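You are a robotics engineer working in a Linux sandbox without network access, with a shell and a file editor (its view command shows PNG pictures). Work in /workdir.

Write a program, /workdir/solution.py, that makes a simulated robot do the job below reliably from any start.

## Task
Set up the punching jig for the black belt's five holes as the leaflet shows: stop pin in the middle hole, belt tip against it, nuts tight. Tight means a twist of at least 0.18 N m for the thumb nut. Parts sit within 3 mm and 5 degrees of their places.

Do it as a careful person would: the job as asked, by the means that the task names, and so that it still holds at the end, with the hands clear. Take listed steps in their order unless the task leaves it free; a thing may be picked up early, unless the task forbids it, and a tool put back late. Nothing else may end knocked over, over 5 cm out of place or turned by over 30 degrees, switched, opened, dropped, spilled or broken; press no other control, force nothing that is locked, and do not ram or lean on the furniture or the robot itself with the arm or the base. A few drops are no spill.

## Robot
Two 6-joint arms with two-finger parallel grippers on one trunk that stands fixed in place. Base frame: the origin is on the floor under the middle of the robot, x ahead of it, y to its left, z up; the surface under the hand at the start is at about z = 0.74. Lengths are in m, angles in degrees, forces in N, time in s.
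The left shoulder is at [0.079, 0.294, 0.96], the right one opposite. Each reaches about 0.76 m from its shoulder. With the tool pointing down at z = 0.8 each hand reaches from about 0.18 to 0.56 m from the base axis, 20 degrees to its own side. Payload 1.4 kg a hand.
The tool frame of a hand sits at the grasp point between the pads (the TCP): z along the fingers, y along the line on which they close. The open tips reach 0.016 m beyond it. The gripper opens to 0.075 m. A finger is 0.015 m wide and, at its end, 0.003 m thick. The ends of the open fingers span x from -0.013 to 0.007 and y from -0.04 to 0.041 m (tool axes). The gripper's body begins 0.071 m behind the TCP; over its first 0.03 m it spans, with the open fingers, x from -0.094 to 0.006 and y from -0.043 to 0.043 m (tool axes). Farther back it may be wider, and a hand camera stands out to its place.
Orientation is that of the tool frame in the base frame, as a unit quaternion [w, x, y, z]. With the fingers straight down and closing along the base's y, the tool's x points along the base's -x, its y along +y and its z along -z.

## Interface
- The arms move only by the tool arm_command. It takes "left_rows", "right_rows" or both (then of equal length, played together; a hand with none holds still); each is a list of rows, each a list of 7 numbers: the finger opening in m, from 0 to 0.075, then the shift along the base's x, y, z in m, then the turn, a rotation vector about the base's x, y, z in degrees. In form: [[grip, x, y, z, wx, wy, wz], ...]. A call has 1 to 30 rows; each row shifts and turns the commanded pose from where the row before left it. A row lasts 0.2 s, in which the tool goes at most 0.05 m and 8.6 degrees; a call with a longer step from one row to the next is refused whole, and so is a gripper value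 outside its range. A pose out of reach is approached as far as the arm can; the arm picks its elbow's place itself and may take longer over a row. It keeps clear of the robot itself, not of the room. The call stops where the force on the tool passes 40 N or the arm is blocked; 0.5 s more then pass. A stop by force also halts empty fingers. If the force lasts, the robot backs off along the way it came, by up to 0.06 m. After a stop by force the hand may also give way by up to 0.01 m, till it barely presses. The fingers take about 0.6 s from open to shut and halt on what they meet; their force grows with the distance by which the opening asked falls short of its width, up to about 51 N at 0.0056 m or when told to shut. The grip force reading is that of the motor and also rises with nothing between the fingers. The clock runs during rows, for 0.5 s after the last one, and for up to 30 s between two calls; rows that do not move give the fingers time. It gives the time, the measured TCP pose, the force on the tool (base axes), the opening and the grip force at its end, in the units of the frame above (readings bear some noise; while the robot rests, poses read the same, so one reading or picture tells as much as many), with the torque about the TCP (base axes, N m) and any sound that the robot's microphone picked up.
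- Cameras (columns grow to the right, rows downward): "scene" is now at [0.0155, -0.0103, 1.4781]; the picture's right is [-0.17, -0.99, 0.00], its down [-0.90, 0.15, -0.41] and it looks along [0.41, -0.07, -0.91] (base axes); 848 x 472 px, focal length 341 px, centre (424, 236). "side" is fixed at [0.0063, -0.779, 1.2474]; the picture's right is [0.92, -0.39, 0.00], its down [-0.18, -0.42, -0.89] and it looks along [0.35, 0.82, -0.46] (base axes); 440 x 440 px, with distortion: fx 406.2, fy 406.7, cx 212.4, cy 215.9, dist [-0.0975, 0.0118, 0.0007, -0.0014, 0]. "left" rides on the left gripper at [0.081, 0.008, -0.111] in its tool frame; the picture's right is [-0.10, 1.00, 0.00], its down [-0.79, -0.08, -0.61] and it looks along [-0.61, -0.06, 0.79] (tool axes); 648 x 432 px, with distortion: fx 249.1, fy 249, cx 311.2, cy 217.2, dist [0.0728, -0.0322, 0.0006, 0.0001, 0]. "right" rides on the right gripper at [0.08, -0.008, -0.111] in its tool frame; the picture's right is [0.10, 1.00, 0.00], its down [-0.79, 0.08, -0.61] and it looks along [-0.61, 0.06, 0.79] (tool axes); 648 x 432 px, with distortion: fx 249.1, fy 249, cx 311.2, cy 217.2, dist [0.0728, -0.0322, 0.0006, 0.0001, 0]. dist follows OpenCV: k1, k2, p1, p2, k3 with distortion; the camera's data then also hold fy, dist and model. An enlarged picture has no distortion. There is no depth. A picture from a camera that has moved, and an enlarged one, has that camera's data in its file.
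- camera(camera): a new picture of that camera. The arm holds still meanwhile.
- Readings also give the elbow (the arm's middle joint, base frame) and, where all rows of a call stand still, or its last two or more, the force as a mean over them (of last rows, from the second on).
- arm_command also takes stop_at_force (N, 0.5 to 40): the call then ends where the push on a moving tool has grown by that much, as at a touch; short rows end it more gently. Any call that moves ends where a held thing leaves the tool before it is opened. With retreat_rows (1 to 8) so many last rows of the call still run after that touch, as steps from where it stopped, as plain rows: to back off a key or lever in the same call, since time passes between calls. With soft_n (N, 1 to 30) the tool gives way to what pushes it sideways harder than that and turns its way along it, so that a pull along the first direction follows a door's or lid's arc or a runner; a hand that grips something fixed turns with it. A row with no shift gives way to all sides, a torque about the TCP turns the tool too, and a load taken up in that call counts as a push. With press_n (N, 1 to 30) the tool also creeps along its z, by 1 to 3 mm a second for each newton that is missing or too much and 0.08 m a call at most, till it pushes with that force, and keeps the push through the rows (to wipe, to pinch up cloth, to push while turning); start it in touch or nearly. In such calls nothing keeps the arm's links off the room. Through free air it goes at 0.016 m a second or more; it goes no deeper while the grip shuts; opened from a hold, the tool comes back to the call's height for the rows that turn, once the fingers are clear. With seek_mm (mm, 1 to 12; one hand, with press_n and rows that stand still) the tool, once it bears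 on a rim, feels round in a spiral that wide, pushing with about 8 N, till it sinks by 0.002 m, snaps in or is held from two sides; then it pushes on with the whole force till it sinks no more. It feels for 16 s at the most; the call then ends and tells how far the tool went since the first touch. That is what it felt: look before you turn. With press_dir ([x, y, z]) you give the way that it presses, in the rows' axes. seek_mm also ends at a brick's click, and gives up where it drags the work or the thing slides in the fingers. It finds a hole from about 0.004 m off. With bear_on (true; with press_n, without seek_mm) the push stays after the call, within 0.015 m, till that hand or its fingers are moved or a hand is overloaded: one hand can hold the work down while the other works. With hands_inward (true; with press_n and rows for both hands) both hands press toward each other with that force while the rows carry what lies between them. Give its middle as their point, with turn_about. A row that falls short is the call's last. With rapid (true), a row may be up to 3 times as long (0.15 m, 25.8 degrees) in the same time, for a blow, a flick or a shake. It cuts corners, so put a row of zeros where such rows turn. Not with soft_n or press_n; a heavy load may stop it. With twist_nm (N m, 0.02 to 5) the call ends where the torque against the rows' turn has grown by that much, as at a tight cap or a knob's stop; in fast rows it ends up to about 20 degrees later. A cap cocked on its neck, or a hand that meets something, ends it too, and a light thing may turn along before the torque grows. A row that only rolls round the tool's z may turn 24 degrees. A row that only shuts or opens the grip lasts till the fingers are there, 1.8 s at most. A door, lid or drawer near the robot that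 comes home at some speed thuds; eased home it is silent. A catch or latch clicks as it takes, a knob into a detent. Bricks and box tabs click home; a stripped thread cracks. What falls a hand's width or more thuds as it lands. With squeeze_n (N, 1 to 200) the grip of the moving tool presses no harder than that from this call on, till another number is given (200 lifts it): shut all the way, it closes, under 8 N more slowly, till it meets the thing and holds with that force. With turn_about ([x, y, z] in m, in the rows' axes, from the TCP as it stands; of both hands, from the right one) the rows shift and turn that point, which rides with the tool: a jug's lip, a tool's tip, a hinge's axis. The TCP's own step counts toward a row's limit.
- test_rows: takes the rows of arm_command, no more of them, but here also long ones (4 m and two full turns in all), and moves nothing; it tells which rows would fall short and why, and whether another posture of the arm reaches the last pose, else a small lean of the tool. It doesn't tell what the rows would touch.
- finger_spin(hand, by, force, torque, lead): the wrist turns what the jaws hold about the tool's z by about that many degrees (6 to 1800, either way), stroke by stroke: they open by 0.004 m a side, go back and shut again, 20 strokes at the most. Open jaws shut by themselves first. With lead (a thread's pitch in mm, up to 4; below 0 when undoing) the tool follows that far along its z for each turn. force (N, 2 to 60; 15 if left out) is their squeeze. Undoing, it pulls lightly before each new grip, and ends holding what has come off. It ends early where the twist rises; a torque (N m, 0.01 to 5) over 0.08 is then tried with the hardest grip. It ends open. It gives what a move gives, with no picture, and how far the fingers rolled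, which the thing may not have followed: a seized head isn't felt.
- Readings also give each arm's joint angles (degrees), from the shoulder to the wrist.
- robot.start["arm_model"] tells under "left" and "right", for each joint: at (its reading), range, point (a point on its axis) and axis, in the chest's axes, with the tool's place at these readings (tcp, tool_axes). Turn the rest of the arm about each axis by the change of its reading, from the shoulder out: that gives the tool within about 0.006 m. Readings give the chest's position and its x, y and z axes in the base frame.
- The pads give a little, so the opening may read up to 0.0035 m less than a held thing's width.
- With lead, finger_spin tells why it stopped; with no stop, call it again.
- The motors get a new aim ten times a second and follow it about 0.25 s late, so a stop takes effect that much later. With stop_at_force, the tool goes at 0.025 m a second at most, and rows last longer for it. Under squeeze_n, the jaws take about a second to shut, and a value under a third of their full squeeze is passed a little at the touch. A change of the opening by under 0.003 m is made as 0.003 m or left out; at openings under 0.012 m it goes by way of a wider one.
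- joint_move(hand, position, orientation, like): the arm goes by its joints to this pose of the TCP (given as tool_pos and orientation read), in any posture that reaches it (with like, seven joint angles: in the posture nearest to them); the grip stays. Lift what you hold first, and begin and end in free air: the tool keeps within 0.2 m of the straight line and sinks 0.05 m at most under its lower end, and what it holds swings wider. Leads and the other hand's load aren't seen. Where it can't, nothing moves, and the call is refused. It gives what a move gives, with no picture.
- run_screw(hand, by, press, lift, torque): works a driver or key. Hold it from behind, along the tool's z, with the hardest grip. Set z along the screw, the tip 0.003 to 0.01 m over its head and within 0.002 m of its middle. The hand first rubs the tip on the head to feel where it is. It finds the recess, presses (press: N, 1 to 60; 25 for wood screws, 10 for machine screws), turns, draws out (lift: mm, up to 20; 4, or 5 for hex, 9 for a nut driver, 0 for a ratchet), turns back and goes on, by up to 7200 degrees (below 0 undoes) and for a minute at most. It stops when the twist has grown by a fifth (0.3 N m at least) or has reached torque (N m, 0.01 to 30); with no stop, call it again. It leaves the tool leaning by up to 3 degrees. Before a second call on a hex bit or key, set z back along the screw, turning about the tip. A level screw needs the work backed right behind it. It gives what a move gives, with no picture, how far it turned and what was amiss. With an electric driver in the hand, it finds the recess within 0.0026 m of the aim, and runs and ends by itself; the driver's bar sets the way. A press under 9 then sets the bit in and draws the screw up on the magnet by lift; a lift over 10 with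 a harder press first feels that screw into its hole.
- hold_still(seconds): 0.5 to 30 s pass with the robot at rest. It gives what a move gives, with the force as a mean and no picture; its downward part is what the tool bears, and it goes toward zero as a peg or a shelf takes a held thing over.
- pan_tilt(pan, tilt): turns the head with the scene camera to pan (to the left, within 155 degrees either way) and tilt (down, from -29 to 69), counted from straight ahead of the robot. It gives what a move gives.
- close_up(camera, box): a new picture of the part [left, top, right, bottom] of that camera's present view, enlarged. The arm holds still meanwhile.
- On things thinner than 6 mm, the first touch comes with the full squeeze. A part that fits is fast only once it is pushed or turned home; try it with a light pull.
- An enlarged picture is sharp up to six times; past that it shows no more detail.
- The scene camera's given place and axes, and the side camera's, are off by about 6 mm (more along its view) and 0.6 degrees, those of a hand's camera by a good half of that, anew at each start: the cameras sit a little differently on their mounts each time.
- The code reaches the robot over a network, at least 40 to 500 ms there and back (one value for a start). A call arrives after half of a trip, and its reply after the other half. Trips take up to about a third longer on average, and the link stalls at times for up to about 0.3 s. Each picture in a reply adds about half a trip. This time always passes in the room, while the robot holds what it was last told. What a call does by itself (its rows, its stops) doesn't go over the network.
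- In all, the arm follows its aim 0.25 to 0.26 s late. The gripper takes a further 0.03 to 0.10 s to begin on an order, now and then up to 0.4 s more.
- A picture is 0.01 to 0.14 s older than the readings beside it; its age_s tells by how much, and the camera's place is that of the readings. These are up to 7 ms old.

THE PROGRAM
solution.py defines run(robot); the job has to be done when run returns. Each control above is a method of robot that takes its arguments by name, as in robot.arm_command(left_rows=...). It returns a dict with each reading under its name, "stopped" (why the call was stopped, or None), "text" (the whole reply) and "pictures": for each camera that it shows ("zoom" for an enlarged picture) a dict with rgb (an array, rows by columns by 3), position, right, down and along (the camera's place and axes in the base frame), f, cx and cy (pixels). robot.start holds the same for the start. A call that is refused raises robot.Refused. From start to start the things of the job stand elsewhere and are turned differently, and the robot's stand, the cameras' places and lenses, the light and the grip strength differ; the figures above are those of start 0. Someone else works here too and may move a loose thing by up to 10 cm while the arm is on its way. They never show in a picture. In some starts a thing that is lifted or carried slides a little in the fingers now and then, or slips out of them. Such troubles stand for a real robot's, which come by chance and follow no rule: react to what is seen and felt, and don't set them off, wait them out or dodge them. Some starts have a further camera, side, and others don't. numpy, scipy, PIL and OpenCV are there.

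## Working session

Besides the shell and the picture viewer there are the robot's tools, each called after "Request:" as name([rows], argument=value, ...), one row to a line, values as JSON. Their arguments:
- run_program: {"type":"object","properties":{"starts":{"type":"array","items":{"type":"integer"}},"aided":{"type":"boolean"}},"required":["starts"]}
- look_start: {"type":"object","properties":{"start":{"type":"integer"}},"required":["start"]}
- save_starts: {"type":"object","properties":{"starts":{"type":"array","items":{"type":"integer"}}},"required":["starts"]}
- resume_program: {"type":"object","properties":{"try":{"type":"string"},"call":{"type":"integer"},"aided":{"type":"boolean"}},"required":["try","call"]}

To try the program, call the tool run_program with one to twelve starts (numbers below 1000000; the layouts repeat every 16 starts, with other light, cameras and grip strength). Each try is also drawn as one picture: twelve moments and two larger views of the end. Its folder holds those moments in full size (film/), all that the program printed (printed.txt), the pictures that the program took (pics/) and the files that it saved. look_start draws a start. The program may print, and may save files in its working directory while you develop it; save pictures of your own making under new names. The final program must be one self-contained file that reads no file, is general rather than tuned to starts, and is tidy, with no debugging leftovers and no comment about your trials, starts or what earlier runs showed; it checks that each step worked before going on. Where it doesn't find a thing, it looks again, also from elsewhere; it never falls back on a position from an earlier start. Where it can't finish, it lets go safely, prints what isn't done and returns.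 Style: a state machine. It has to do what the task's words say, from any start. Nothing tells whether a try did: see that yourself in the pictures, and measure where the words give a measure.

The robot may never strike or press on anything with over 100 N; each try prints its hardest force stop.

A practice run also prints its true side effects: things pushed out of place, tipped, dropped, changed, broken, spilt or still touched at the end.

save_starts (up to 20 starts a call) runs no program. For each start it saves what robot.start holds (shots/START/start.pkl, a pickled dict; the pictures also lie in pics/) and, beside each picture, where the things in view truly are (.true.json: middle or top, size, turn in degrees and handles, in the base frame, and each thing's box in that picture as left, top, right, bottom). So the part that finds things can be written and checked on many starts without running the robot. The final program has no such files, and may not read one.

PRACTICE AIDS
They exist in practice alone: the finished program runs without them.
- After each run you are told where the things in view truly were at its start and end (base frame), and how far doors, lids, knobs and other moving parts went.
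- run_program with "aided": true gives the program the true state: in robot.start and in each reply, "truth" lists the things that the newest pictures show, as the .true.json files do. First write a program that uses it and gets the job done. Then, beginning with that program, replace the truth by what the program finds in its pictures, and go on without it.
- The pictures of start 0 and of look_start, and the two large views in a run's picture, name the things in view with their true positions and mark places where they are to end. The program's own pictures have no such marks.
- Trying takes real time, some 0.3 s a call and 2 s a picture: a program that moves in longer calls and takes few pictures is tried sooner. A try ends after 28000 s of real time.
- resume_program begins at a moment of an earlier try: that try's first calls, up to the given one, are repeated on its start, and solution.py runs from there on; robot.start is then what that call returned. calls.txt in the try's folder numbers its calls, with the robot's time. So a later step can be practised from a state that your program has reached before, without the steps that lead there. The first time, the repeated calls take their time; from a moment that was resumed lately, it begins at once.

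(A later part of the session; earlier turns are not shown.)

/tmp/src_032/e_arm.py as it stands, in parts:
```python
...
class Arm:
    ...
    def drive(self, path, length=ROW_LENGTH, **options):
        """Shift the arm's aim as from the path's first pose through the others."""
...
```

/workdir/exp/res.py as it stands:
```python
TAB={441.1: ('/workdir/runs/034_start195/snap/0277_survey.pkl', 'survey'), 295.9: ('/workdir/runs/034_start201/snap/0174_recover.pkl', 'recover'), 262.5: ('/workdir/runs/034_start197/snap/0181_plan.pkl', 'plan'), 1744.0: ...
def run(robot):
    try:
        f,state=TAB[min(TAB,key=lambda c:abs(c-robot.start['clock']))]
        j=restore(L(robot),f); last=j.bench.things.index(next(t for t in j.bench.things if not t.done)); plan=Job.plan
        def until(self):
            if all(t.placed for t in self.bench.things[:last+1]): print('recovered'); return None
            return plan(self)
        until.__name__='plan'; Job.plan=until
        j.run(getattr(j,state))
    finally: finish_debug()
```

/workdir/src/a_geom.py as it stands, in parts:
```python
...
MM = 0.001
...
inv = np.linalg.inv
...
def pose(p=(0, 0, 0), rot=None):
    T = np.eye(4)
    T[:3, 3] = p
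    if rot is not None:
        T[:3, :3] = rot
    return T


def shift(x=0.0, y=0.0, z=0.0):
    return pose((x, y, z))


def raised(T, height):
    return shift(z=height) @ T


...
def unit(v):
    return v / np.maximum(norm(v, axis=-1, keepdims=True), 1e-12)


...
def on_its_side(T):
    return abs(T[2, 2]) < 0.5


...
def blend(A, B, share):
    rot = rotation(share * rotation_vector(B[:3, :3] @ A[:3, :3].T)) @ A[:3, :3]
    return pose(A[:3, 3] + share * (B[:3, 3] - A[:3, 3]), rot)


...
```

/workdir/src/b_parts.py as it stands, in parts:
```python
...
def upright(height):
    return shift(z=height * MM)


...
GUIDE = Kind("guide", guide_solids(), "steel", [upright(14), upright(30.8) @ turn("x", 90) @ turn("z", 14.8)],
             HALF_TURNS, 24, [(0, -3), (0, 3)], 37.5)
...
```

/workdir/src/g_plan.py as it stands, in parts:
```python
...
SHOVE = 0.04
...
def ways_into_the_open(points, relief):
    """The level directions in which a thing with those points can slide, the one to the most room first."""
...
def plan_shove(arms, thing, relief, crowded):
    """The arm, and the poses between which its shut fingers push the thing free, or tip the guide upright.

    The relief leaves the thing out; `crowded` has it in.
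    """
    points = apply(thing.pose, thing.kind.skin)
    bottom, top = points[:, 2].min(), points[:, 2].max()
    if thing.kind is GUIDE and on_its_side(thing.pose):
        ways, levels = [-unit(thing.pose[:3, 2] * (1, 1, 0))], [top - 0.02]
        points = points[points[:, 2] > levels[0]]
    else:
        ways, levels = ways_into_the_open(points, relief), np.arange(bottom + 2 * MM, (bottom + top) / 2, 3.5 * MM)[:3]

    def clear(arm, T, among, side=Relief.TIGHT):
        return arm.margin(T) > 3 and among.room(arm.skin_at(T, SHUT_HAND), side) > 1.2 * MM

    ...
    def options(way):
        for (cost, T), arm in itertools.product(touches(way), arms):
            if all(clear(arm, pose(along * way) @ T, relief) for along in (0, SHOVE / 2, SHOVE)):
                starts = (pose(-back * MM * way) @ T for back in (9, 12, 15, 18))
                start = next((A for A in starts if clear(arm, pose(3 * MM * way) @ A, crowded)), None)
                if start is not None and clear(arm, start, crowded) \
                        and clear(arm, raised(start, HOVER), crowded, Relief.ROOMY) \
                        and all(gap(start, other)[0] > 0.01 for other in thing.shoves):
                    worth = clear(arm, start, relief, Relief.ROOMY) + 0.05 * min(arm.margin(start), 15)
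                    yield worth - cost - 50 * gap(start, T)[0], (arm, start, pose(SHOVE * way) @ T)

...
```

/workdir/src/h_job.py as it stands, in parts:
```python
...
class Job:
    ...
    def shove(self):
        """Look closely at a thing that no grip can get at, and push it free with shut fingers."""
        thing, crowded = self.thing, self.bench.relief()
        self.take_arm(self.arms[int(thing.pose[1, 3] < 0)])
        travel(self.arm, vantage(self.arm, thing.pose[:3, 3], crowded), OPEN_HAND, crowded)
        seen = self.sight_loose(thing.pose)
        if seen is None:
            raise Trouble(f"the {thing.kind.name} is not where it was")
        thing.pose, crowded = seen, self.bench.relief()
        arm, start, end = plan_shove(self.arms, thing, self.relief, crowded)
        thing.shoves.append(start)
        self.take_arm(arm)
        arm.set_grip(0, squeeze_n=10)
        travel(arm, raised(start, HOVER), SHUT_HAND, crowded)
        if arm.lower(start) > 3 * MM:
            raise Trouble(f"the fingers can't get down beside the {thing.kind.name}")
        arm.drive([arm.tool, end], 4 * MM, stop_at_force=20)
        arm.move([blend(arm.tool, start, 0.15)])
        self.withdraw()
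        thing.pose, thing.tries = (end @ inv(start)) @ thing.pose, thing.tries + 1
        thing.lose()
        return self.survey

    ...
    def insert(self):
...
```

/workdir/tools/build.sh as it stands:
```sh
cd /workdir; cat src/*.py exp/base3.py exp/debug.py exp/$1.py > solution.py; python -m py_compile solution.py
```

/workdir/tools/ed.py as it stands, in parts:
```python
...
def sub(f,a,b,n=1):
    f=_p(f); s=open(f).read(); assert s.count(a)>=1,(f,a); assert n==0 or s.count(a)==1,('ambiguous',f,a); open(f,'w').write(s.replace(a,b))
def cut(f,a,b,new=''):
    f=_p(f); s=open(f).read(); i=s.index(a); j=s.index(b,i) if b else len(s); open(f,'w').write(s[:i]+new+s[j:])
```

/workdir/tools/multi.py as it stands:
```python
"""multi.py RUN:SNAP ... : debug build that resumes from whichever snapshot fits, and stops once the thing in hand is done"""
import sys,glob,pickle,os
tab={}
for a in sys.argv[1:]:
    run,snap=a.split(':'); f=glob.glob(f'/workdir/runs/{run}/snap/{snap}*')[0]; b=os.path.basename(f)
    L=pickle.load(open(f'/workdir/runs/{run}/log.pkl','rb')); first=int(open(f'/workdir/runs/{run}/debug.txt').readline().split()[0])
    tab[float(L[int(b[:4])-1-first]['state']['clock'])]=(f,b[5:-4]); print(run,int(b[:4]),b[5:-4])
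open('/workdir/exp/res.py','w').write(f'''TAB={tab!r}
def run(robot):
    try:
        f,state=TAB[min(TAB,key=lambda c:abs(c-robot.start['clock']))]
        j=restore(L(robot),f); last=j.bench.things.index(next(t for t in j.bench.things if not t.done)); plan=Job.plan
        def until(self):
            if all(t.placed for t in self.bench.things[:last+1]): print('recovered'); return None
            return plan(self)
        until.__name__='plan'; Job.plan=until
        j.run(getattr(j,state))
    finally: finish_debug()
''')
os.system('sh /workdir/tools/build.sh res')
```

```bash
cd /workdir && cat tools/ed.py && ls runs/034_start195/snap | sed -n 1,200p | tr '\n' ' ' | cut -c1-1500; echo; ls runs | tail -20; cat exp/debug.py
```

```text
def _p(f): return '/workdir/'+(f if '.' in f else f'src/{f}.py')
def sub(f,a,b,n=1):
    f=_p(f); s=open(f).read(); assert s.count(a)>=1,(f,a); assert n==0 or s.count(a)==1,('ambiguous',f,a); open(f,'w').write(s.replace(a,b))
def cut(f,a,b,new=''):
    f=_p(f); s=open(f).read(); i=s.index(a); j=s.index(b,i) if b else len(s); open(f,'w').write(s[:i]+new+s[j:])
0053_survey.pkl 0059_plan.pkl 0079_recover.pkl 0082_survey.pkl 0092_plan.pkl 0119_insert.pkl 0130_release.pkl 0135_survey.pkl 0140_plan.pkl 0167_insert.pkl 0179_release.pkl 0184_survey.pkl 0190_plan.pkl 0218_insert.pkl 0237_release.pkl 0242_survey.pkl 0247_plan.pkl 0274_recover.pkl 0277_survey.pkl 0297_plan.pkl 0392_recover.pkl 0395_survey.pkl 0416_plan.pkl 0523_recover.pkl 0526_survey.pkl 0547_plan.pkl 0646_recover.pkl 0649_survey.pkl 0670_plan.pkl 0768_recover.pkl 0771_survey.pkl 0792_plan.pkl 0894_recover.pkl 0897_survey.pkl 0916_plan.pkl 1018_recover.pkl 1021_survey.pkl 1042_plan.pkl 1147_recover.pkl 1150_survey.pkl 1170_plan.pkl 1273_recover.pkl 1276_survey.pkl 1297_plan.pkl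 1399_recover.pkl 1402_survey.pkl 1423_plan.pkl 1522_recover.pkl 1525_survey.pkl 1545_plan.pkl 1647_recover.pkl 1650_survey.pkl 1671_plan.pkl 

032_start166
032_start167
032_start168
032_start170
032_start171
032_start173
032_start175
032_start180
033_start180
034_start192
034_start193
034_start194
034_start195
034_start197
034_start198
034_start200
034_start201
035_start195
036_start201
037_start197
DBG=open('debug.txt','w',buffering=1)
def dbg(*a): print(len(LOG)+BASE[0],*a,file=DBG)
U6=np.r_[[MM]*3,[DEG]*3]
_fit=fit; NF=[0]; os.makedirs('fits',exist_ok=True)
def _name(solids):
    for k in (JIG,RACK,HOLDER,PAD,PIN,BELT,GUIDE,NUT,PUNCH,BAR):
        if solids[0] is k.solids[0]: return k.name.split()[-1]
    return solids[0].material
def fit(views,solids,T0,cov,others=()):
    f=_fit(views,solids,T0,cov,others); NF[0]+=1; n=_name(solids)
    d=np.r_[f.pose[:3,3]-T0[:3,3],rotation_vector(f.pose[:3,:3]@T0[:3,:3].T)]/U6
    scene=views[0].size[0]>700
    if not scene or f.quality<0.7 or len(views)>1 or views[0].f[0]>1000: dbg('  fit',NF[0],'S' if scene else 'H',n,'q%.2f'%f.quality,f.count,d)
    if not scene or views[0].f[0]>1000:
        ims=[]
        for v in views:
            im=v.rgb.copy(); e=visible_edges(v,solids,f.pose,others)
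            if len(e.points):
                uv,nn=edge_normals(e,f.pose); off,m=edge_offsets(e,f.pose,3)
                for p,o,k in zip(uv,off,m):
                    q=(p+0.5).astype(int); im[max(q[1]-1,0):q[1]+1,max(q[0]-1,0):q[0]+1]=(0,255,0) if k>0.2 and abs(o)<1.5 else (255,255,0) if k>0.2 else (255,0,0)
            ims.append(im)
        Image.fromarray(np.hstack(ims)).save('fits/%03d_%s.jpg'%(NF[0],n),quality=88)
        FITS.append(dict(n=NF[0],call=len(LOG),name=n,cams=[(v.call,v.camera.copy()) for v in views],T0=T0,cov=cov,fit=tuple(f),others=[(_name(s),len(s),T) for s,T in others]))
    return f
FITS=[]
_vi=View.__init__
def _init(self,*a,**k): _vi(self,*a,**k); self.call=len(LOG)
View.__init__=_init
SNAP=("plan","insert","recover","finish","release","survey")
KINDS={k.name:k for k in (JIG,RACK,HOLDER,PAD,PIN,BELT,GUIDE,NUT,PUNCH,BAR)}
class _P(pickle.Pickler):
    def persistent_id(s,o):
        if isinstance(o,Kind): return ('k',o.name)
        if isinstance(o,Link): return ('link',)
        if isinstance(o,Relief): return ('none',)
        if isinstance(o,View): return ('v',cv2.imencode('.png',o.rgb)[1].tobytes() if o.size[0]>700 else None,tuple(o.size),tuple(o.f),tuple(o.centre),tuple(o.dist),o.camera.tolist())
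        if isinstance(o,Transfer): return ('t',o.arm.side,*[np.asarray(v).tolist() for v in o[1:]])
        if isinstance(o,type) and o.__name__ in ('Job','Arm','Bench','Thing'): return ('c',o.__name__)
BASE=[0]
def snapshot(job,name):
    os.makedirs('snap',exist_ok=True)
    with open('snap/%04d_%s.pkl'%(len(LOG)+BASE[0],name),'wb') as f: _P(f).dump(job.__dict__)
def restore(robot,path):
    link=Link(robot); BASE[0]=int(os.path.basename(path)[:4])
    class U(pickle.Unpickler):
        def persistent_load(s,p):
            if p[0]=='k': return KINDS[p[1]]
            if p[0]=='link': return link
            if p[0]=='c': return globals()[p[1]]
            if p[0]=='t': return p
            if p[0]=='v':
                rgb=cv2.imdecode(np.frombuffer(p[1],np.uint8),1) if p[1] else np.zeros((*p[2][::-1],3),np.uint8)
                return View(dict(rgb=rgb,f=p[3][0],fy=p[3][1],cx=p[4][0]+.5,cy=p[4][1]+.5,dist=p[5]),np.array(p[6]))
    job=Job.__new__(Job); job.__dict__=U(open(path,'rb')).load()
    job.__dict__.setdefault('misses',0); job.bench.__dict__.setdefault('belt_seen',None)
    for t in job.bench.things: t.__dict__.setdefault('shoves',[])
    if job.transfer:
        t=job.transfer; job.transfer=Transfer(job.arms[t[1]=='right'],*[np.array(v) if isinstance(v,list) else v for v in t[2:]])
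        job.relief=job.bench.relief(job.thing)
    if 'left_tool_pos' not in link.readings: link.call('hold_still',seconds=0.5)
    return job
def _wrap(name):
    f=getattr(Job,name)
    def g(self,*a,**k):
        dbg('==',name,self.thing and self.thing.kind.name,'t=%.0f'%self.link.readings['clock'])
        if name in SNAP: snapshot(self,name)
        try: r=f(self,*a,**k)
        except Trouble as e: dbg('   TROUBLE',e); raise
        except Exception as e: import traceback; dbg('   TROUBLE CRASH',traceback.format_exc()); raise
        if name=='plan' and self.transfer and self.thing and not self.thing.placed:
            p=self.transfer; dbg('   plan',p.arm.side,'tilt %.0f'%np.degrees(np.arctan2(-p.grip[2,0],-p.grip[2,2])),'pinch',apply(p.grip,PINCH)*1000,'open',p.opening,'final',p.final,joints_for(p.arm.side,p.source@p.grip).round(),joints_for(p.arm.side,p.target@p.grip).round())
        if name in('stroke','grasp'): dbg('   grip',self.arm.opening,self.arm.read('gripper_force'),self.link.readings['stopped'],'Tz',self.arm.read('torque')[2])
        if name=='reach_nut': dbg('   ring',self.arm.side,len(self.ring),joints_for(self.arm.side,self.ring[0]).round(),joints_for(self.arm.side,self.ring[-1]).round(),'tilt %.0f'%np.degrees(np.arccos(-self.ring[0][2,2])))
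        if name=='tighten': dbg('   twist',self.thing.twist,'height',self.thing.pose[2,3]-self.bench.goal(self.thing)[2,3])
        if name=='check': dbg('   sits',step_of(inv(self.bench.goal(self.thing))@self.thing.pose)/U6)
        if name=='calibrate':
            for a in self.arms: dbg('   cal',a.side,a.error)
        return r
    g.__name__=name; setattr(Job,name,g)
for _n in 'prepare calibrate survey plan approach grasp carry align insert release check screw slide recover finish seek_hidden tighten regrip reach_nut stroke inspect give_up scout start_thread anchor shove'.split():
    if hasattr(Job,_n): _wrap(_n)
_settle=Arm.settle
def settle(self,T,*a,**k):
    n=len(LOG); _settle(self,T,*a,**k); dbg('  settle',len(LOG)-n,'calls, left',np.r_[T[:3,3]-self.tool[:3,3],rotation_vector(T[:3,:3]@self.tool[:3,:3].T)]/U6)
Arm.settle=settle
_step=Arm.step
def step(self,T):
    A=self.tool; r=_step(self,T); dbg('    step',(T-A)[:3,3]*1e3,'short',r*1e3,'F',self.read('ft_force'),'T',self.read('torque')); return r
Arm.step=step
_lower=Arm.lower
def lower(self,T,*a,**k):
    r=_lower(self,T,*a,**k); dbg('  lower -> %.1f'%(r*1e3),'off',(self.tool-T)[:3,3]*1e3); return r
Arm.lower=lower
_bf=Bench.best_fit
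def best_fit(self,kind,guesses,*a,**k):
    r=_bf(self,kind,guesses,*a,**k); dbg('  guesses',kind.name,['%.2f@%.3f,%.3f'%(s,T[0,3],T[1,3]) for s,T in sorted(guesses,key=lambda g:-g[0])[:5]],'->',None if r is None else r[:3,3]); return r
Bench.best_fit=best_fit
def finish_debug():
    save(); pickle.dump(FITS,open('fits.pkl','wb'))
```

```bash
cd /workdir && cat > /tmp/e1.py <<'EOF'
import sys; sys.path.insert(0,'/workdir/tools')
from ed import *
sub('g_plan','''    """The arm, and the poses between which its shut fingers push the thing free, or tip the guide upright.
''','''    """The arm, and the poses through which its shut fingers push the thing free, or tip the guide upright.
''')
cut('g_plan','''    bottom, top = points[:, 2].min(), points[:, 2].max()''','''    def clear(arm, T, among''','''    bottom, middle = points[:, 2].min(), thing.pose[2, 3]
    if thing.kind is GUIDE and on_its_side(thing.pose):
        ways, levels, rise = [-unit(thing.pose[:3, 2] * (1, 1, 0))], [middle + 4 * MM], 0.6 * SHOVE
    else:
        ways, levels, rise = ways_into_the_open(points, relief), np.arange(bottom + 2 * MM, middle, 3.5 * MM)[:3], 0

''')
sub('g_plan','''            if all(clear(arm, pose(along * way) @ T, relief) for along in (0, SHOVE / 2, SHOVE)):
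''','''            end = raised(pose(SHOVE * way) @ T, rise)
            if all(clear(arm, A, relief) for A in (T, blend(T, end, 0.5), end)):
''')
sub('g_plan','''(arm, start, pose(SHOVE * way) @ T)''','''(arm, start, T, end)''')
sub('h_job','''arm, start, end = plan_shove(''','''arm, start, touch, end = plan_shove(''')
sub('h_job','''arm.drive([arm.tool, end], 4 * MM''','''arm.drive([arm.tool, touch, end], 4 * MM''')
sub('h_job','''        thing.pose, thing.tries = (end @ inv(start)) @ thing.pose, thing.tries + 1
''','''        thing.pose, thing.tries = shift(*(end - touch)[:2, 3]) @ thing.pose, thing.tries + 1
''')
EOF
python /tmp/e1.py && python tools/multi.py 034_start195:0277 034_start198:0971 034_start192:0874 032_start175:0727; ls runs/034_start198/snap | tr '\n' ' ' | cut -c1-900
```

```text
034_start195 277 survey
034_start198 971 survey
034_start192 874 recover
032_start175 727 survey
0058_survey.pkl 0063_plan.pkl 0093_insert.pkl 0104_release.pkl 0109_survey.pkl 0115_plan.pkl 0160_insert.pkl 0171_release.pkl 0176_survey.pkl 0183_plan.pkl 0210_recover.pkl 0213_survey.pkl 0220_plan.pkl 0252_insert.pkl 0271_release.pkl 0276_survey.pkl 0282_plan.pkl 0309_recover.pkl 0312_survey.pkl 0322_plan.pkl 0366_insert.pkl 0383_release.pkl 0388_survey.pkl 0395_plan.pkl 0430_insert.pkl 0445_release.pkl 0450_plan.pkl 0558_survey.pkl 0564_plan.pkl 0594_insert.pkl 0609_release.pkl 0614_plan.pkl 0710_survey.pkl 0716_plan.pkl 0750_insert.pkl 0765_release.pkl 0770_survey.pkl 0777_plan.pkl 0809_insert.pkl 0825_release.pkl 0830_survey.pkl 0837_plan.pkl 0864_recover.pkl 0867_survey.pkl 0875_plan.pkl 0906_insert.pkl 0922_release.pkl 0927_survey.pkl 0933_plan.pkl 0959_recover.pkl 0962_survey.pkl 0971_plan.pkl 0971_recover.pkl 0971_survey.pkl 0975_plan.pkl 0975_recover.pkl 0975_survey.pkl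 0979_pl
```

Request:
resume_program(try="034_start195", call=277)

```text
start 195: the program ran to its end; ended at 610 s after 105 calls; force stops 0; side effects: none; picture: runs/038_start195/film.png
truly, at the start (base frame, m): punching pad middle [0.473, 0.151, 0.745], turned 93.0 degrees; stop pin middle [0.542, -0.257, 0.754], turned 89.0 degrees; pointed belt blank middle [0.297, -0.201, 0.77], turned -89.0 degrees; punch guide middle [0.3, 0.127, 0.754], turned -125.0 degrees; drive punch middle [0.52, -0.333, 0.782], turned -90.0 degrees; drive punch middle [0.52, -0.369, 0.782], turned -90.0 degrees; drive punch middle [0.52, -0.405, 0.782], turned -90.0 degrees; drive punch middle [0.52, -0.441, 0.782], turned -90.0 degrees; drive punch middle [0.52, -0.477, 0.782], turned -90.0 degrees; striking bar middle [0.56, 0.059, 0.749], turned 61.0 degrees; thumb nut middle [0.354, -0.192, 0.747], turned 102.0 degrees; thumb nut middle [0.34, -0.411, 0.747], turned 119.0 degrees; brass buckle prong middle [0.332, -0.654, 0.751], turned to -0.0 degrees (shut 0.0, open 75.0); brass buckle middle [0.337, -0.698, 0.744], turned -84.0 degrees; leather washer middle [0.335, 0.333, 0.745], turned -90.0 degrees; belt keeper middle [0.455, -0.67, 0.747], turned -75.0 degrees
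truly, at the end (base frame, m): punching pad middle [0.445, -0.121, 0.755], turned 90.0 degrees; stop pin middle [0.445, -0.006, 0.765], turned -45.0 degrees; pointed belt blank middle [0.445, -0.14, 0.79], turned -90.0 degrees; punch guide middle [0.445, -0.12, 0.778], turned -90.0 degrees; drive punch middle [0.52, -0.333, 0.782], turned -90.0 degrees; drive punch middle [0.52, -0.369, 0.782], turned -90.0 degrees; drive punch middle [0.52, -0.405, 0.782], turned -90.0 degrees; drive punch middle [0.52, -0.441, 0.782], turned -90.0 degrees; drive punch middle [0.52, -0.477, 0.782], turned -90.0 degrees; striking bar middle [0.56, 0.059, 0.749], turned 61.0 degrees; thumb nut middle [0.354, -0.192, 0.747], turned 102.0 degrees; thumb nut middle [0.34, -0.411, 0.747], turned 119.0 degrees; leather washer middle [0.335, 0.525, 0.745], turned -90.0 degrees; leather washer middle [0.335, 0.461, 0.745], turned -90.0 degrees; brass buckle prong middle [0.332, -0.654, 0.751], turned to -0.0 degrees (shut 0.0, open 75.0); leather washer middle [0.335, 0.397, 0.745], turned -90.0 degrees
truly, parts that move: brass buckle prong turns from 0 (shut) to 75 (open) degrees: -0 at the start, -0 to -0 on the way, -0 at the end
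recovered
```

Request:
resume_program(try="034_start198", call=971)

```text
start 198: the program ran to its end; ended at 2239 s after 242 calls; force stops 0; side effects: none; picture: runs/039_start198/film.png
truly, at the start (base frame, m): punching pad middle [0.529, 0.256, 0.745], turned 159.0 degrees; stop pin middle [0.539, -0.197, 0.754], turned 135.0 degrees; pointed belt blank middle [0.252, -0.105, 0.77], turned 91.0 degrees; punch guide middle [0.297, 0.203, 0.754], turned 122.0 degrees; drive punch middle [0.47, -0.283, 0.782], turned -90.0 degrees; drive punch middle [0.47, -0.319, 0.782], turned -90.0 degrees; drive punch middle [0.47, -0.355, 0.782], turned -90.0 degrees; drive punch middle [0.47, -0.391, 0.782], turned -90.0 degrees; drive punch middle [0.47, -0.427, 0.782], turned -90.0 degrees; striking bar middle [0.455, 0.143, 0.749], turned 135.0 degrees; thumb nut middle [0.27, -0.314, 0.747], turned 129.0 degrees; thumb nut middle [0.362, -0.445, 0.747], turned -104.0 degrees; brass buckle prong middle [0.282, -0.604, 0.751], turned to -0.0 degrees (shut 0.0, open 75.0); leather washer middle [0.36, 0.383, 0.745], turned -90.0 degrees; leather washer middle [0.285, 0.383, 0.745], turned -90.0 degrees; brass buckle middle [0.287, -0.648, 0.744], turned -84.0 degrees
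truly, at the end (base frame, m): punching pad middle [0.395, -0.07, 0.755], turned 90.0 degrees; stop pin middle [0.395, 0.044, 0.765], turned -11.0 degrees; pointed belt blank middle [0.395, -0.093, 0.79], turned -90.0 degrees; punch guide middle [0.395, -0.07, 0.778], turned 90.0 degrees; drive punch middle [0.394, -0.026, 0.799], turned 121.0 degrees; drive punch middle [0.395, -0.048, 0.799], turned 120.0 degrees; drive punch middle [0.395, -0.07, 0.799], turned -142.0 degrees; drive punch middle [0.452, -0.169, 0.745], turned -178.0 degrees; drive punch middle [0.47, -0.427, 0.782], turned -90.0 degrees; striking bar middle [0.456, 0.143, 0.749], turned 133.0 degrees; thumb nut middle [0.426, -0.01, 0.799], turned 28.0 degrees; thumb nut middle [0.364, -0.13, 0.799], turned 143.0 degrees; brass buckle prong middle [0.282, -0.604, 0.751], turned to -0.0 degrees (shut 0.0, open 75.0); leather washer middle [0.285, 0.575, 0.745], turned -90.0 degrees; leather washer middle [0.285, 0.511, 0.745], turned -90.0 degrees; brass buckle middle [0.287, -0.648, 0.744], turned -84.0 degrees
truly, parts that move: brass buckle prong turns from 0 (shut) to 75 (open) degrees: -0 at the start, -0 to -0 on the way, -0 at the end
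shove: no way was found to get at the punch
shove: no way was found to get at the punch
shove: no way was found to get at the punch
shove: no way was found to get at the punch
shove: no way was found to get at the punch
shove: no way was found to get at the punch
approach: the punch is not where it was
approach: the punch is not where it was
shove: no way was found to get at the punch
not done: placing the punch
not done: placing the punch
not done: placing the striking bar
```

Request:
resume_program(try="034_start192", call=874)

```text
start 192: the program ran to its end; ended at 1811 s after 93 calls; force stops 0; side effects: none; picture: runs/040_start192/film.png
truly, at the start (base frame, m): punching pad middle [0.464, 0.278, 0.745], turned 129.0 degrees; stop pin middle [0.425, -0.262, 0.754], turned 14.0 degrees; pointed belt blank middle [0.243, -0.081, 0.77], turned -108.0 degrees; punch guide middle [0.267, 0.252, 0.754], turned -64.0 degrees; drive punch middle [0.47, -0.233, 0.782], turned -90.0 degrees; drive punch middle [0.47, -0.269, 0.782], turned -90.0 degrees; drive punch middle [0.47, -0.305, 0.782], turned -90.0 degrees; drive punch middle [0.47, -0.341, 0.782], turned -90.0 degrees; drive punch middle [0.47, -0.377, 0.782], turned -90.0 degrees; striking bar middle [0.493, 0.168, 0.749], turned 179.0 degrees; thumb nut middle [0.329, -0.185, 0.747], turned -115.0 degrees; thumb nut middle [0.264, -0.359, 0.747], turned -118.0 degrees; brass buckle prong middle [0.282, -0.554, 0.751], turned to -0.0 degrees (shut 0.0, open 75.0); brass buckle middle [0.287, -0.598, 0.744], turned -84.0 degrees; belt keeper middle [0.405, -0.57, 0.747], turned -75.0 degrees; leather washer middle [0.285, 0.433, 0.745], turned -90.0 degrees
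truly, at the end (base frame, m): punching pad middle [0.396, -0.02, 0.755], turned 90.0 degrees; stop pin middle [0.395, 0.094, 0.765], turned -15.0 degrees; pointed belt blank middle [0.395, -0.04, 0.79], turned -90.0 degrees; punch guide middle [0.395, -0.02, 0.778], turned -90.0 degrees; drive punch middle [0.395, 0.025, 0.799], turned 120.0 degrees; drive punch middle [0.395, 0.002, 0.799], turned 101.0 degrees; drive punch middle [0.395, -0.02, 0.799], turned 85.0 degrees; drive punch middle [0.47, -0.341, 0.782], turned -90.0 degrees; drive punch middle [0.47, -0.377, 0.782], turned -90.0 degrees; striking bar middle [0.493, 0.168, 0.749], turned 179.0 degrees; thumb nut middle [0.364, -0.08, 0.799], turned 136.0 degrees; thumb nut middle [0.426, 0.04, 0.799], turned -132.0 degrees; brass buckle prong middle [0.282, -0.554, 0.751], turned to -0.0 degrees (shut 0.0, open 75.0); leather washer middle [0.285, 0.561, 0.745], turned -90.0 degrees; leather washer middle [0.285, 0.497, 0.745], turned -90.0 degrees; brass buckle middle [0.287, -0.598, 0.744], turned -84.0 degrees
truly, parts that move: brass buckle prong turns from 0 (shut) to 75 (open) degrees: -0 at the start, -0 to -0 on the way, -0 at the end
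recovered
```

Request:
resume_program(try="032_start175", call=727)

```text
start 175: the program ran to its end; ended at 1458 s after 122 calls; force stops 0; side effects: none; picture: runs/041_start175/film.png
truly, at the start (base frame, m): punching pad middle [0.603, 0.074, 0.745], turned -65.0 degrees; stop pin middle [0.429, -0.249, 0.754], turned 14.0 degrees; pointed belt blank middle [0.319, -0.12, 0.77], turned -89.0 degrees; punch guide middle [0.361, 0.178, 0.754], turned -69.0 degrees; drive punch middle [0.57, -0.283, 0.782], turned -90.0 degrees; drive punch middle [0.57, -0.319, 0.782], turned -90.0 degrees; drive punch middle [0.57, -0.355, 0.782], turned -90.0 degrees; drive punch middle [0.57, -0.391, 0.782], turned -90.0 degrees; drive punch middle [0.57, -0.427, 0.782], turned -90.0 degrees; striking bar middle [0.61, 0.291, 0.749], turned 115.0 degrees; thumb nut middle [0.382, -0.19, 0.747], turned 37.0 degrees; thumb nut middle [0.345, -0.346, 0.747], turned 47.0 degrees; brass buckle prong middle [0.382, -0.604, 0.751], turned to -0.0 degrees (shut 0.0, open 75.0); brass buckle middle [0.387, -0.648, 0.744], turned -84.0 degrees; leather washer middle [0.385, 0.383, 0.745], turned -90.0 degrees; belt keeper middle [0.505, -0.62, 0.747], turned -75.0 degrees
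truly, at the end (base frame, m): punching pad middle [0.495, -0.071, 0.755], turned -90.0 degrees; stop pin middle [0.495, 0.044, 0.765], turned 45.0 degrees; pointed belt blank middle [0.495, -0.09, 0.79], turned -90.0 degrees; punch guide middle [0.495, -0.07, 0.778], turned -90.0 degrees; drive punch middle [0.495, -0.025, 0.799], turned 90.0 degrees; drive punch middle [0.496, -0.048, 0.799], turned 165.0 degrees; drive punch middle [0.57, -0.355, 0.782], turned -90.0 degrees; drive punch middle [0.57, -0.391, 0.782], turned -90.0 degrees; drive punch middle [0.57, -0.427, 0.782], turned -90.0 degrees; striking bar middle [0.61, 0.291, 0.749], turned 115.0 degrees; thumb nut middle [0.526, -0.01, 0.799], turned 47.0 degrees; thumb nut middle [0.464, -0.13, 0.799], turned -24.0 degrees; brass buckle prong middle [0.382, -0.604, 0.751], turned to -0.0 degrees (shut 0.0, open 75.0); leather washer middle [0.385, 0.575, 0.745], turned -90.0 degrees; leather washer middle [0.385, 0.511, 0.745], turned -90.0 degrees; brass buckle middle [0.387, -0.648, 0.744], turned -84.0 degrees
truly, parts that move: brass buckle prong turns from 0 (shut) to 75 (open) degrees: -0 at the start, -0 to -0 on the way, -0 at the end
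recovered
```

```bash
cd /workdir && grep -v "step\|settle" runs/039_start198/debug.txt | cut -c1-200 | head -90; cat /tmp/v4.py; cat tools/snap.py
```

```text
971 == survey punch t=1747
974   fit 1 S belt q0.84 174 [ 0.34 -2.68  0.01  0.04 -0.04 -0.03]
975   fit 3 S punch q0.28 88 [-5.59  1.64 -0.83 -0.02 -0.1  -0.  ]
975   fit 4 S punch q0.82 20 [-1.52 -1.81 -0.1  -0.01 -0.    0.31]
975   guesses punch ['0.70@0.449,-0.174', '0.70@0.395,-0.097'] -> [ 0.45 -0.18  0.74]
975 == plan punch t=1747
975 == shove punch t=1747
978   fit 5 H punch q0.53 89 [-1.93 -0.18  0.21 -0.08 -0.    1.52]
978   fit 6 H punch q0.41 88 [-1.73 -1.35 -0.7   0.06  0.    1.56]
978    TROUBLE no way was found to get at the punch
978 == recover punch t=1763
981 == survey punch t=1771
986   fit 7 S belt q0.85 174 [ 0.39 -2.66  0.01  0.05 -0.05 -0.06]
987   fit 9 S punch q0.29 88 [ 1.02 -2.28  0.22  0.02  0.03  0.  ]
987   fit 10 S punch q0.75 21 [-0.08 -2.72  0.19 -0.03 -0.    2.29]
987   guesses punch ['0.70@0.446,-0.176', '0.70@0.395,-0.097'] -> [ 0.45 -0.18  0.75]
987 == plan punch t=1779
987 == shove punch t=1779
990   fit 11 H punch q0.53 87 [ 0.23  2.71  0.14 -0.06 -0.01 -2.36]
990   fit 12 H punch q0.46 85 [ 0.48  1.64 -0.9   0.09  0.01 -2.31]
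990    TROUBLE no way was found to get at the punch
990 == recover punch t=1795
993 == survey punch t=1804
998   fit 13 S belt q0.85 174 [ 0.36 -2.64  0.01  0.05 -0.04 -0.04]
999   fit 15 S punch q0.25 88 [-5.03  1.59 -0.74 -0.07 -0.08  0.  ]
999   fit 16 S punch q0.74 21 [-0.15 -2.38  0.16 -0.03 -0.    2.34]
999   guesses punch ['0.70@0.446,-0.176', '0.70@0.395,-0.097'] -> None
1000   fit 17 S punch q0.79 34 [-2.31  0.17 -0.95 -0.5   0.01 -4.55]
1000   guesses punch ['0.66@0.453,-0.175', '0.66@0.453,-0.176', '0.53@0.452,-0.172', '0.52@0.452,-0.166', '0.38@0.492,-0.416'] -> [ 0.45 -0.17  0.74]
1000 == plan punch t=1812
1000 == shove punch t=1812
1003   fit 18 H punch q0.39 85 [-4.86 -0.7  -0.18 -0.06  0.    3.45]
1003   fit 19 H punch q0.57 112 [-4.12 -0.26 -0.1   0.   -0.    2.28]
1003    TROUBLE no way was found to get at the punch
1003 == recover punch t=1829
1006 == survey punch t=1839
1012   fit 20 S belt q0.86 174 [ 0.41 -2.62  0.01  0.05 -0.05 -0.06]
1013   fit 22 S punch q0.32 88 [-5.77  1.63 -0.85 -0.03 -0.1   0.  ]
1013   fit 23 S punch q0.80 19 [ 0.9   1.19  0.04 -0.03  0.    3.29]
1013   guesses punch ['0.70@0.447,-0.175', '0.70@0.395,-0.097'] -> None
1014   fit 24 S punch q0.17 113 [ 0.79 -1.45  1.36  2.2   2.44 -1.96]
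1014   fit 25 S punch q0.14 86 [-3.59  0.2  -2.6   0.48  0.55 -2.17]
1015   fit 26 S punch q0.79 33 [-2.62 -0.27 -0.7  -1.13  0.01 -4.9 ]
1015   guesses punch ['0.66@0.453,-0.174', '0.66@0.453,-0.176', '0.52@0.452,-0.167', '0.52@0.452,-0.166', '0.37@0.486,-0.411'] -> [ 0.45 -0.17  0.74]
1015 == plan punch t=1848
1015 == shove punch t=1848
1018   fit 27 H punch q0.43 87 [-4.4  -1.35 -0.24 -0.05  0.    3.35]
1018   fit 28 H punch q0.50 93 [-4.8  -1.61  0.42 -0.05  0.01  7.4 ]
1018    TROUBLE no way was found to get at the punch
1018 == recover punch t=1866
1021 == survey punch t=1876
1027   fit 29 S belt q0.84 174 [ 0.36 -2.64  0.01  0.05 -0.05 -0.05]
1028   fit 31 S punch q0.31 88 [ 1.19 -2.18  0.23  0.11  0.01 -0.  ]
1028   fit 32 S punch q0.76 21 [-0.19 -2.66  0.18 -0.04 -0.    2.24]
1028   guesses punch ['0.70@0.446,-0.176', '0.70@0.395,-0.097'] -> None
1029   fit 33 S punch q0.19 111 [ 1.81  0.78  0.67  3.78  4.2  -1.77]
1029   fit 34 S punch q0.16 84 [ 1.02 -0.89  1.22  1.74  1.93 -0.44]
1030   fit 35 S punch q0.78 31 [-2.56  0.12 -1.11  0.08  0.   -4.75]
1030   guesses punch ['0.66@0.453,-0.175', '0.66@0.453,-0.176', '0.52@0.452,-0.173', '0.52@0.452,-0.161', '0.38@0.486,-0.411'] -> [ 0.45 -0.17  0.74]
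1030 == plan punch t=1886
1030 == shove punch t=1886
1033   fit 36 H punch q0.40 87 [-4.26 -1.79 -0.16 -0.06  0.01  2.93]
1033   fit 37 H punch q0.57 117 [-3.59 -1.3   0.5  -0.04  0.    2.11]
1033    TROUBLE no way was found to get at the punch
1033 == recover punch t=1902
1036 == survey punch t=1912
1042   fit 38 S belt q0.84 174 [ 0.33 -2.69  0.01  0.04 -0.04 -0.03]
1043   fit 40 S punch q0.27 88 [-5.38  1.48 -0.79 -0.02 -0.1   0.  ]
1043   fit 41 S punch q0.82 26 [ 0.06 -3.51  0.31 -0.05  0.    4.23]
1043   guesses punch ['0.70@0.447,-0.176', '0.70@0.395,-0.097'] -> None
1044   fit 42 S punch q0.17 113 [ 2.06 -1.51  2.23  1.54  1.69 -0.93]
1044   fit 43 S punch q0.16 86 [-4.02 -0.21 -2.6   0.23  0.25 -3.07]
1045   fit 44 S punch q0.75 32 [-2.3   0.44 -1.8   2.11 -0.02 -3.5 ]
1045   fit 45 S punch q0.72 29 [-3.44  1.2  -2.31  0.77  0.   -0.93]
1045   guesses punch ['0.66@0.453,-0.175', '0.65@0.453,-0.176', '0.52@0.452,-0.167', '0.52@0.452,-0.165', '0.37@0.488,-0.412'] -> None
1046   fit 46 S punch q0.58 35 [ 5.61  6.34  0.35  0.   -0.05 -4.35]
1047   fit 47 S punch q0.35 124 [ 2.61 -1.31  0.48  0.04  0.01 -2.16]
1047   fit 48 S punch q0.36 94 [-0.19 -1.23  0.21  0.04  0.01  3.04]
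1048   fit 49 S punch q0.39 35 [ 8.2   3.1   0.78  0.01 -0.   -0.82]
1048   fit 50 S punch q0.00 0 [0. 0. 0. 0. 0. 0.]
1048   fit 51 S punch q0.34 37 [ 8.11  0.6   0.85  0.01 -0.   -1.19]
1049   fit 52 S punch q0.36 55 [-2.33  7.84 -0.8  -0.06  0.01  2.22]
1049   fit 53 S punch q0.69 19 [-5.45  0.04 -0.78 -0.02  0.    1.73]
1049   guesses punch ['0.53@0.454,-0.176', '0.53@0.454,-0.176', '0.49@0.453,-0.161', '0.47@0.453,-0.166', '0.24@0.400,-0.240'] -> None
1049 == plan punch t=1921
1049 == scout punch t=1921
1052   guesses punch ['0.53@0.452,-0.177', '0.52@0.452,-0.176'] -> None
1055   fit 54 H punch q0.56 37 [-0.37  9.07 -0.72 -0.    0.02  0.41]
1055   fit 55 H punch q0.22 77 [ 2.55  5.5  -0.43  0.   -0.01 -0.96]
1055   guesses punch ['0.53@0.451,-0.176', '0.53@0.451,-0.176', '0.28@0.406,-0.242', '0.28@0.405,-0.243'] -> None
import sys; sys.path.insert(0,'/tmp')
from v2 import *
print(apply(GUIDE.rests[1],GUIDE.skin)[:,2].min(), np.sort(apply(GUIDE.rests[1],GUIDE.solids[0].corners)[:,2])[:2])
for run in sys.argv[1:]:
    j,t,n=case(run); R=j.bench.relief(t); kind=t.kind
    for a in j.arms: a.failures.clear()
    t0=time.time(); p=plan_transfer(j.arms,t,j.bench.goal(t),R); print(run,n,'transfer',p and (p.arm.side,np.degrees(np.arctan2(-p.grip[2,0],-p.grip[2,2])),p.final),'%.0fs'%(time.time()-t0))
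    t0=time.time()
    print('  ways',[round(np.degrees(np.arctan2(w[1],w[0]))) for w in ways_into_the_open(apply(t.pose,kind.skin),R)])
    try: arm,s,e=plan_shove(j.arms,t,R,j.bench.relief()); print('  shove',arm.side,s[:3,3],(e-s)[:3,3],s[:3,2],joints_for(arm.side,s).round(),'%.0fs'%(time.time()-t0))
    except Trouble as e: print('  ',e,'%.0fs'%(time.time()-t0))
import sys; sys.path.insert(0,'/workdir/tools')
from dev import *
g=load_src()
np.set_printoptions(precision=3,suppress=True,linewidth=170)
def offline(run,snap):
    """Job restored from a snapshot, with the readings of that moment."""
    import os
    L=load_log(run); f=glob.glob(f'/workdir/runs/{run}/snap/{snap}*')[0]; n=int(os.path.basename(f)[:4])
    src=open('/workdir/exp/debug.py').read(); src=src[src.index('KINDS='):src.index('def _wrap')]
    g.update(pickle=pickle,os=os,LOG=[]); exec(src,g)
    class R:
        start=L[n-1]['state']
        class Refused(Exception): pass
    return g['restore'](R,f),L
def relief_pic(relief,out,x=(0.1,0.8),y=(-0.6,0.6),top=0.3,pts=()):
    i0,i1=[int((v+0.1)*1000) for v in x]; j0,j1=[int((v+0.9)*1000) for v in y]
    h=np.clip((relief.height-0.74)/top,0,1)**0.5; im=cv2.applyColorMap((h*255).astype(np.uint8),cv2.COLORMAP_JET)[...,::-1].copy()
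    for p in pts:
        i,j=relief.cells(p); im[i,j]=255
    Image.fromarray(im[i0:i1,j0:j1][::-1,::-1]).save(out)
```

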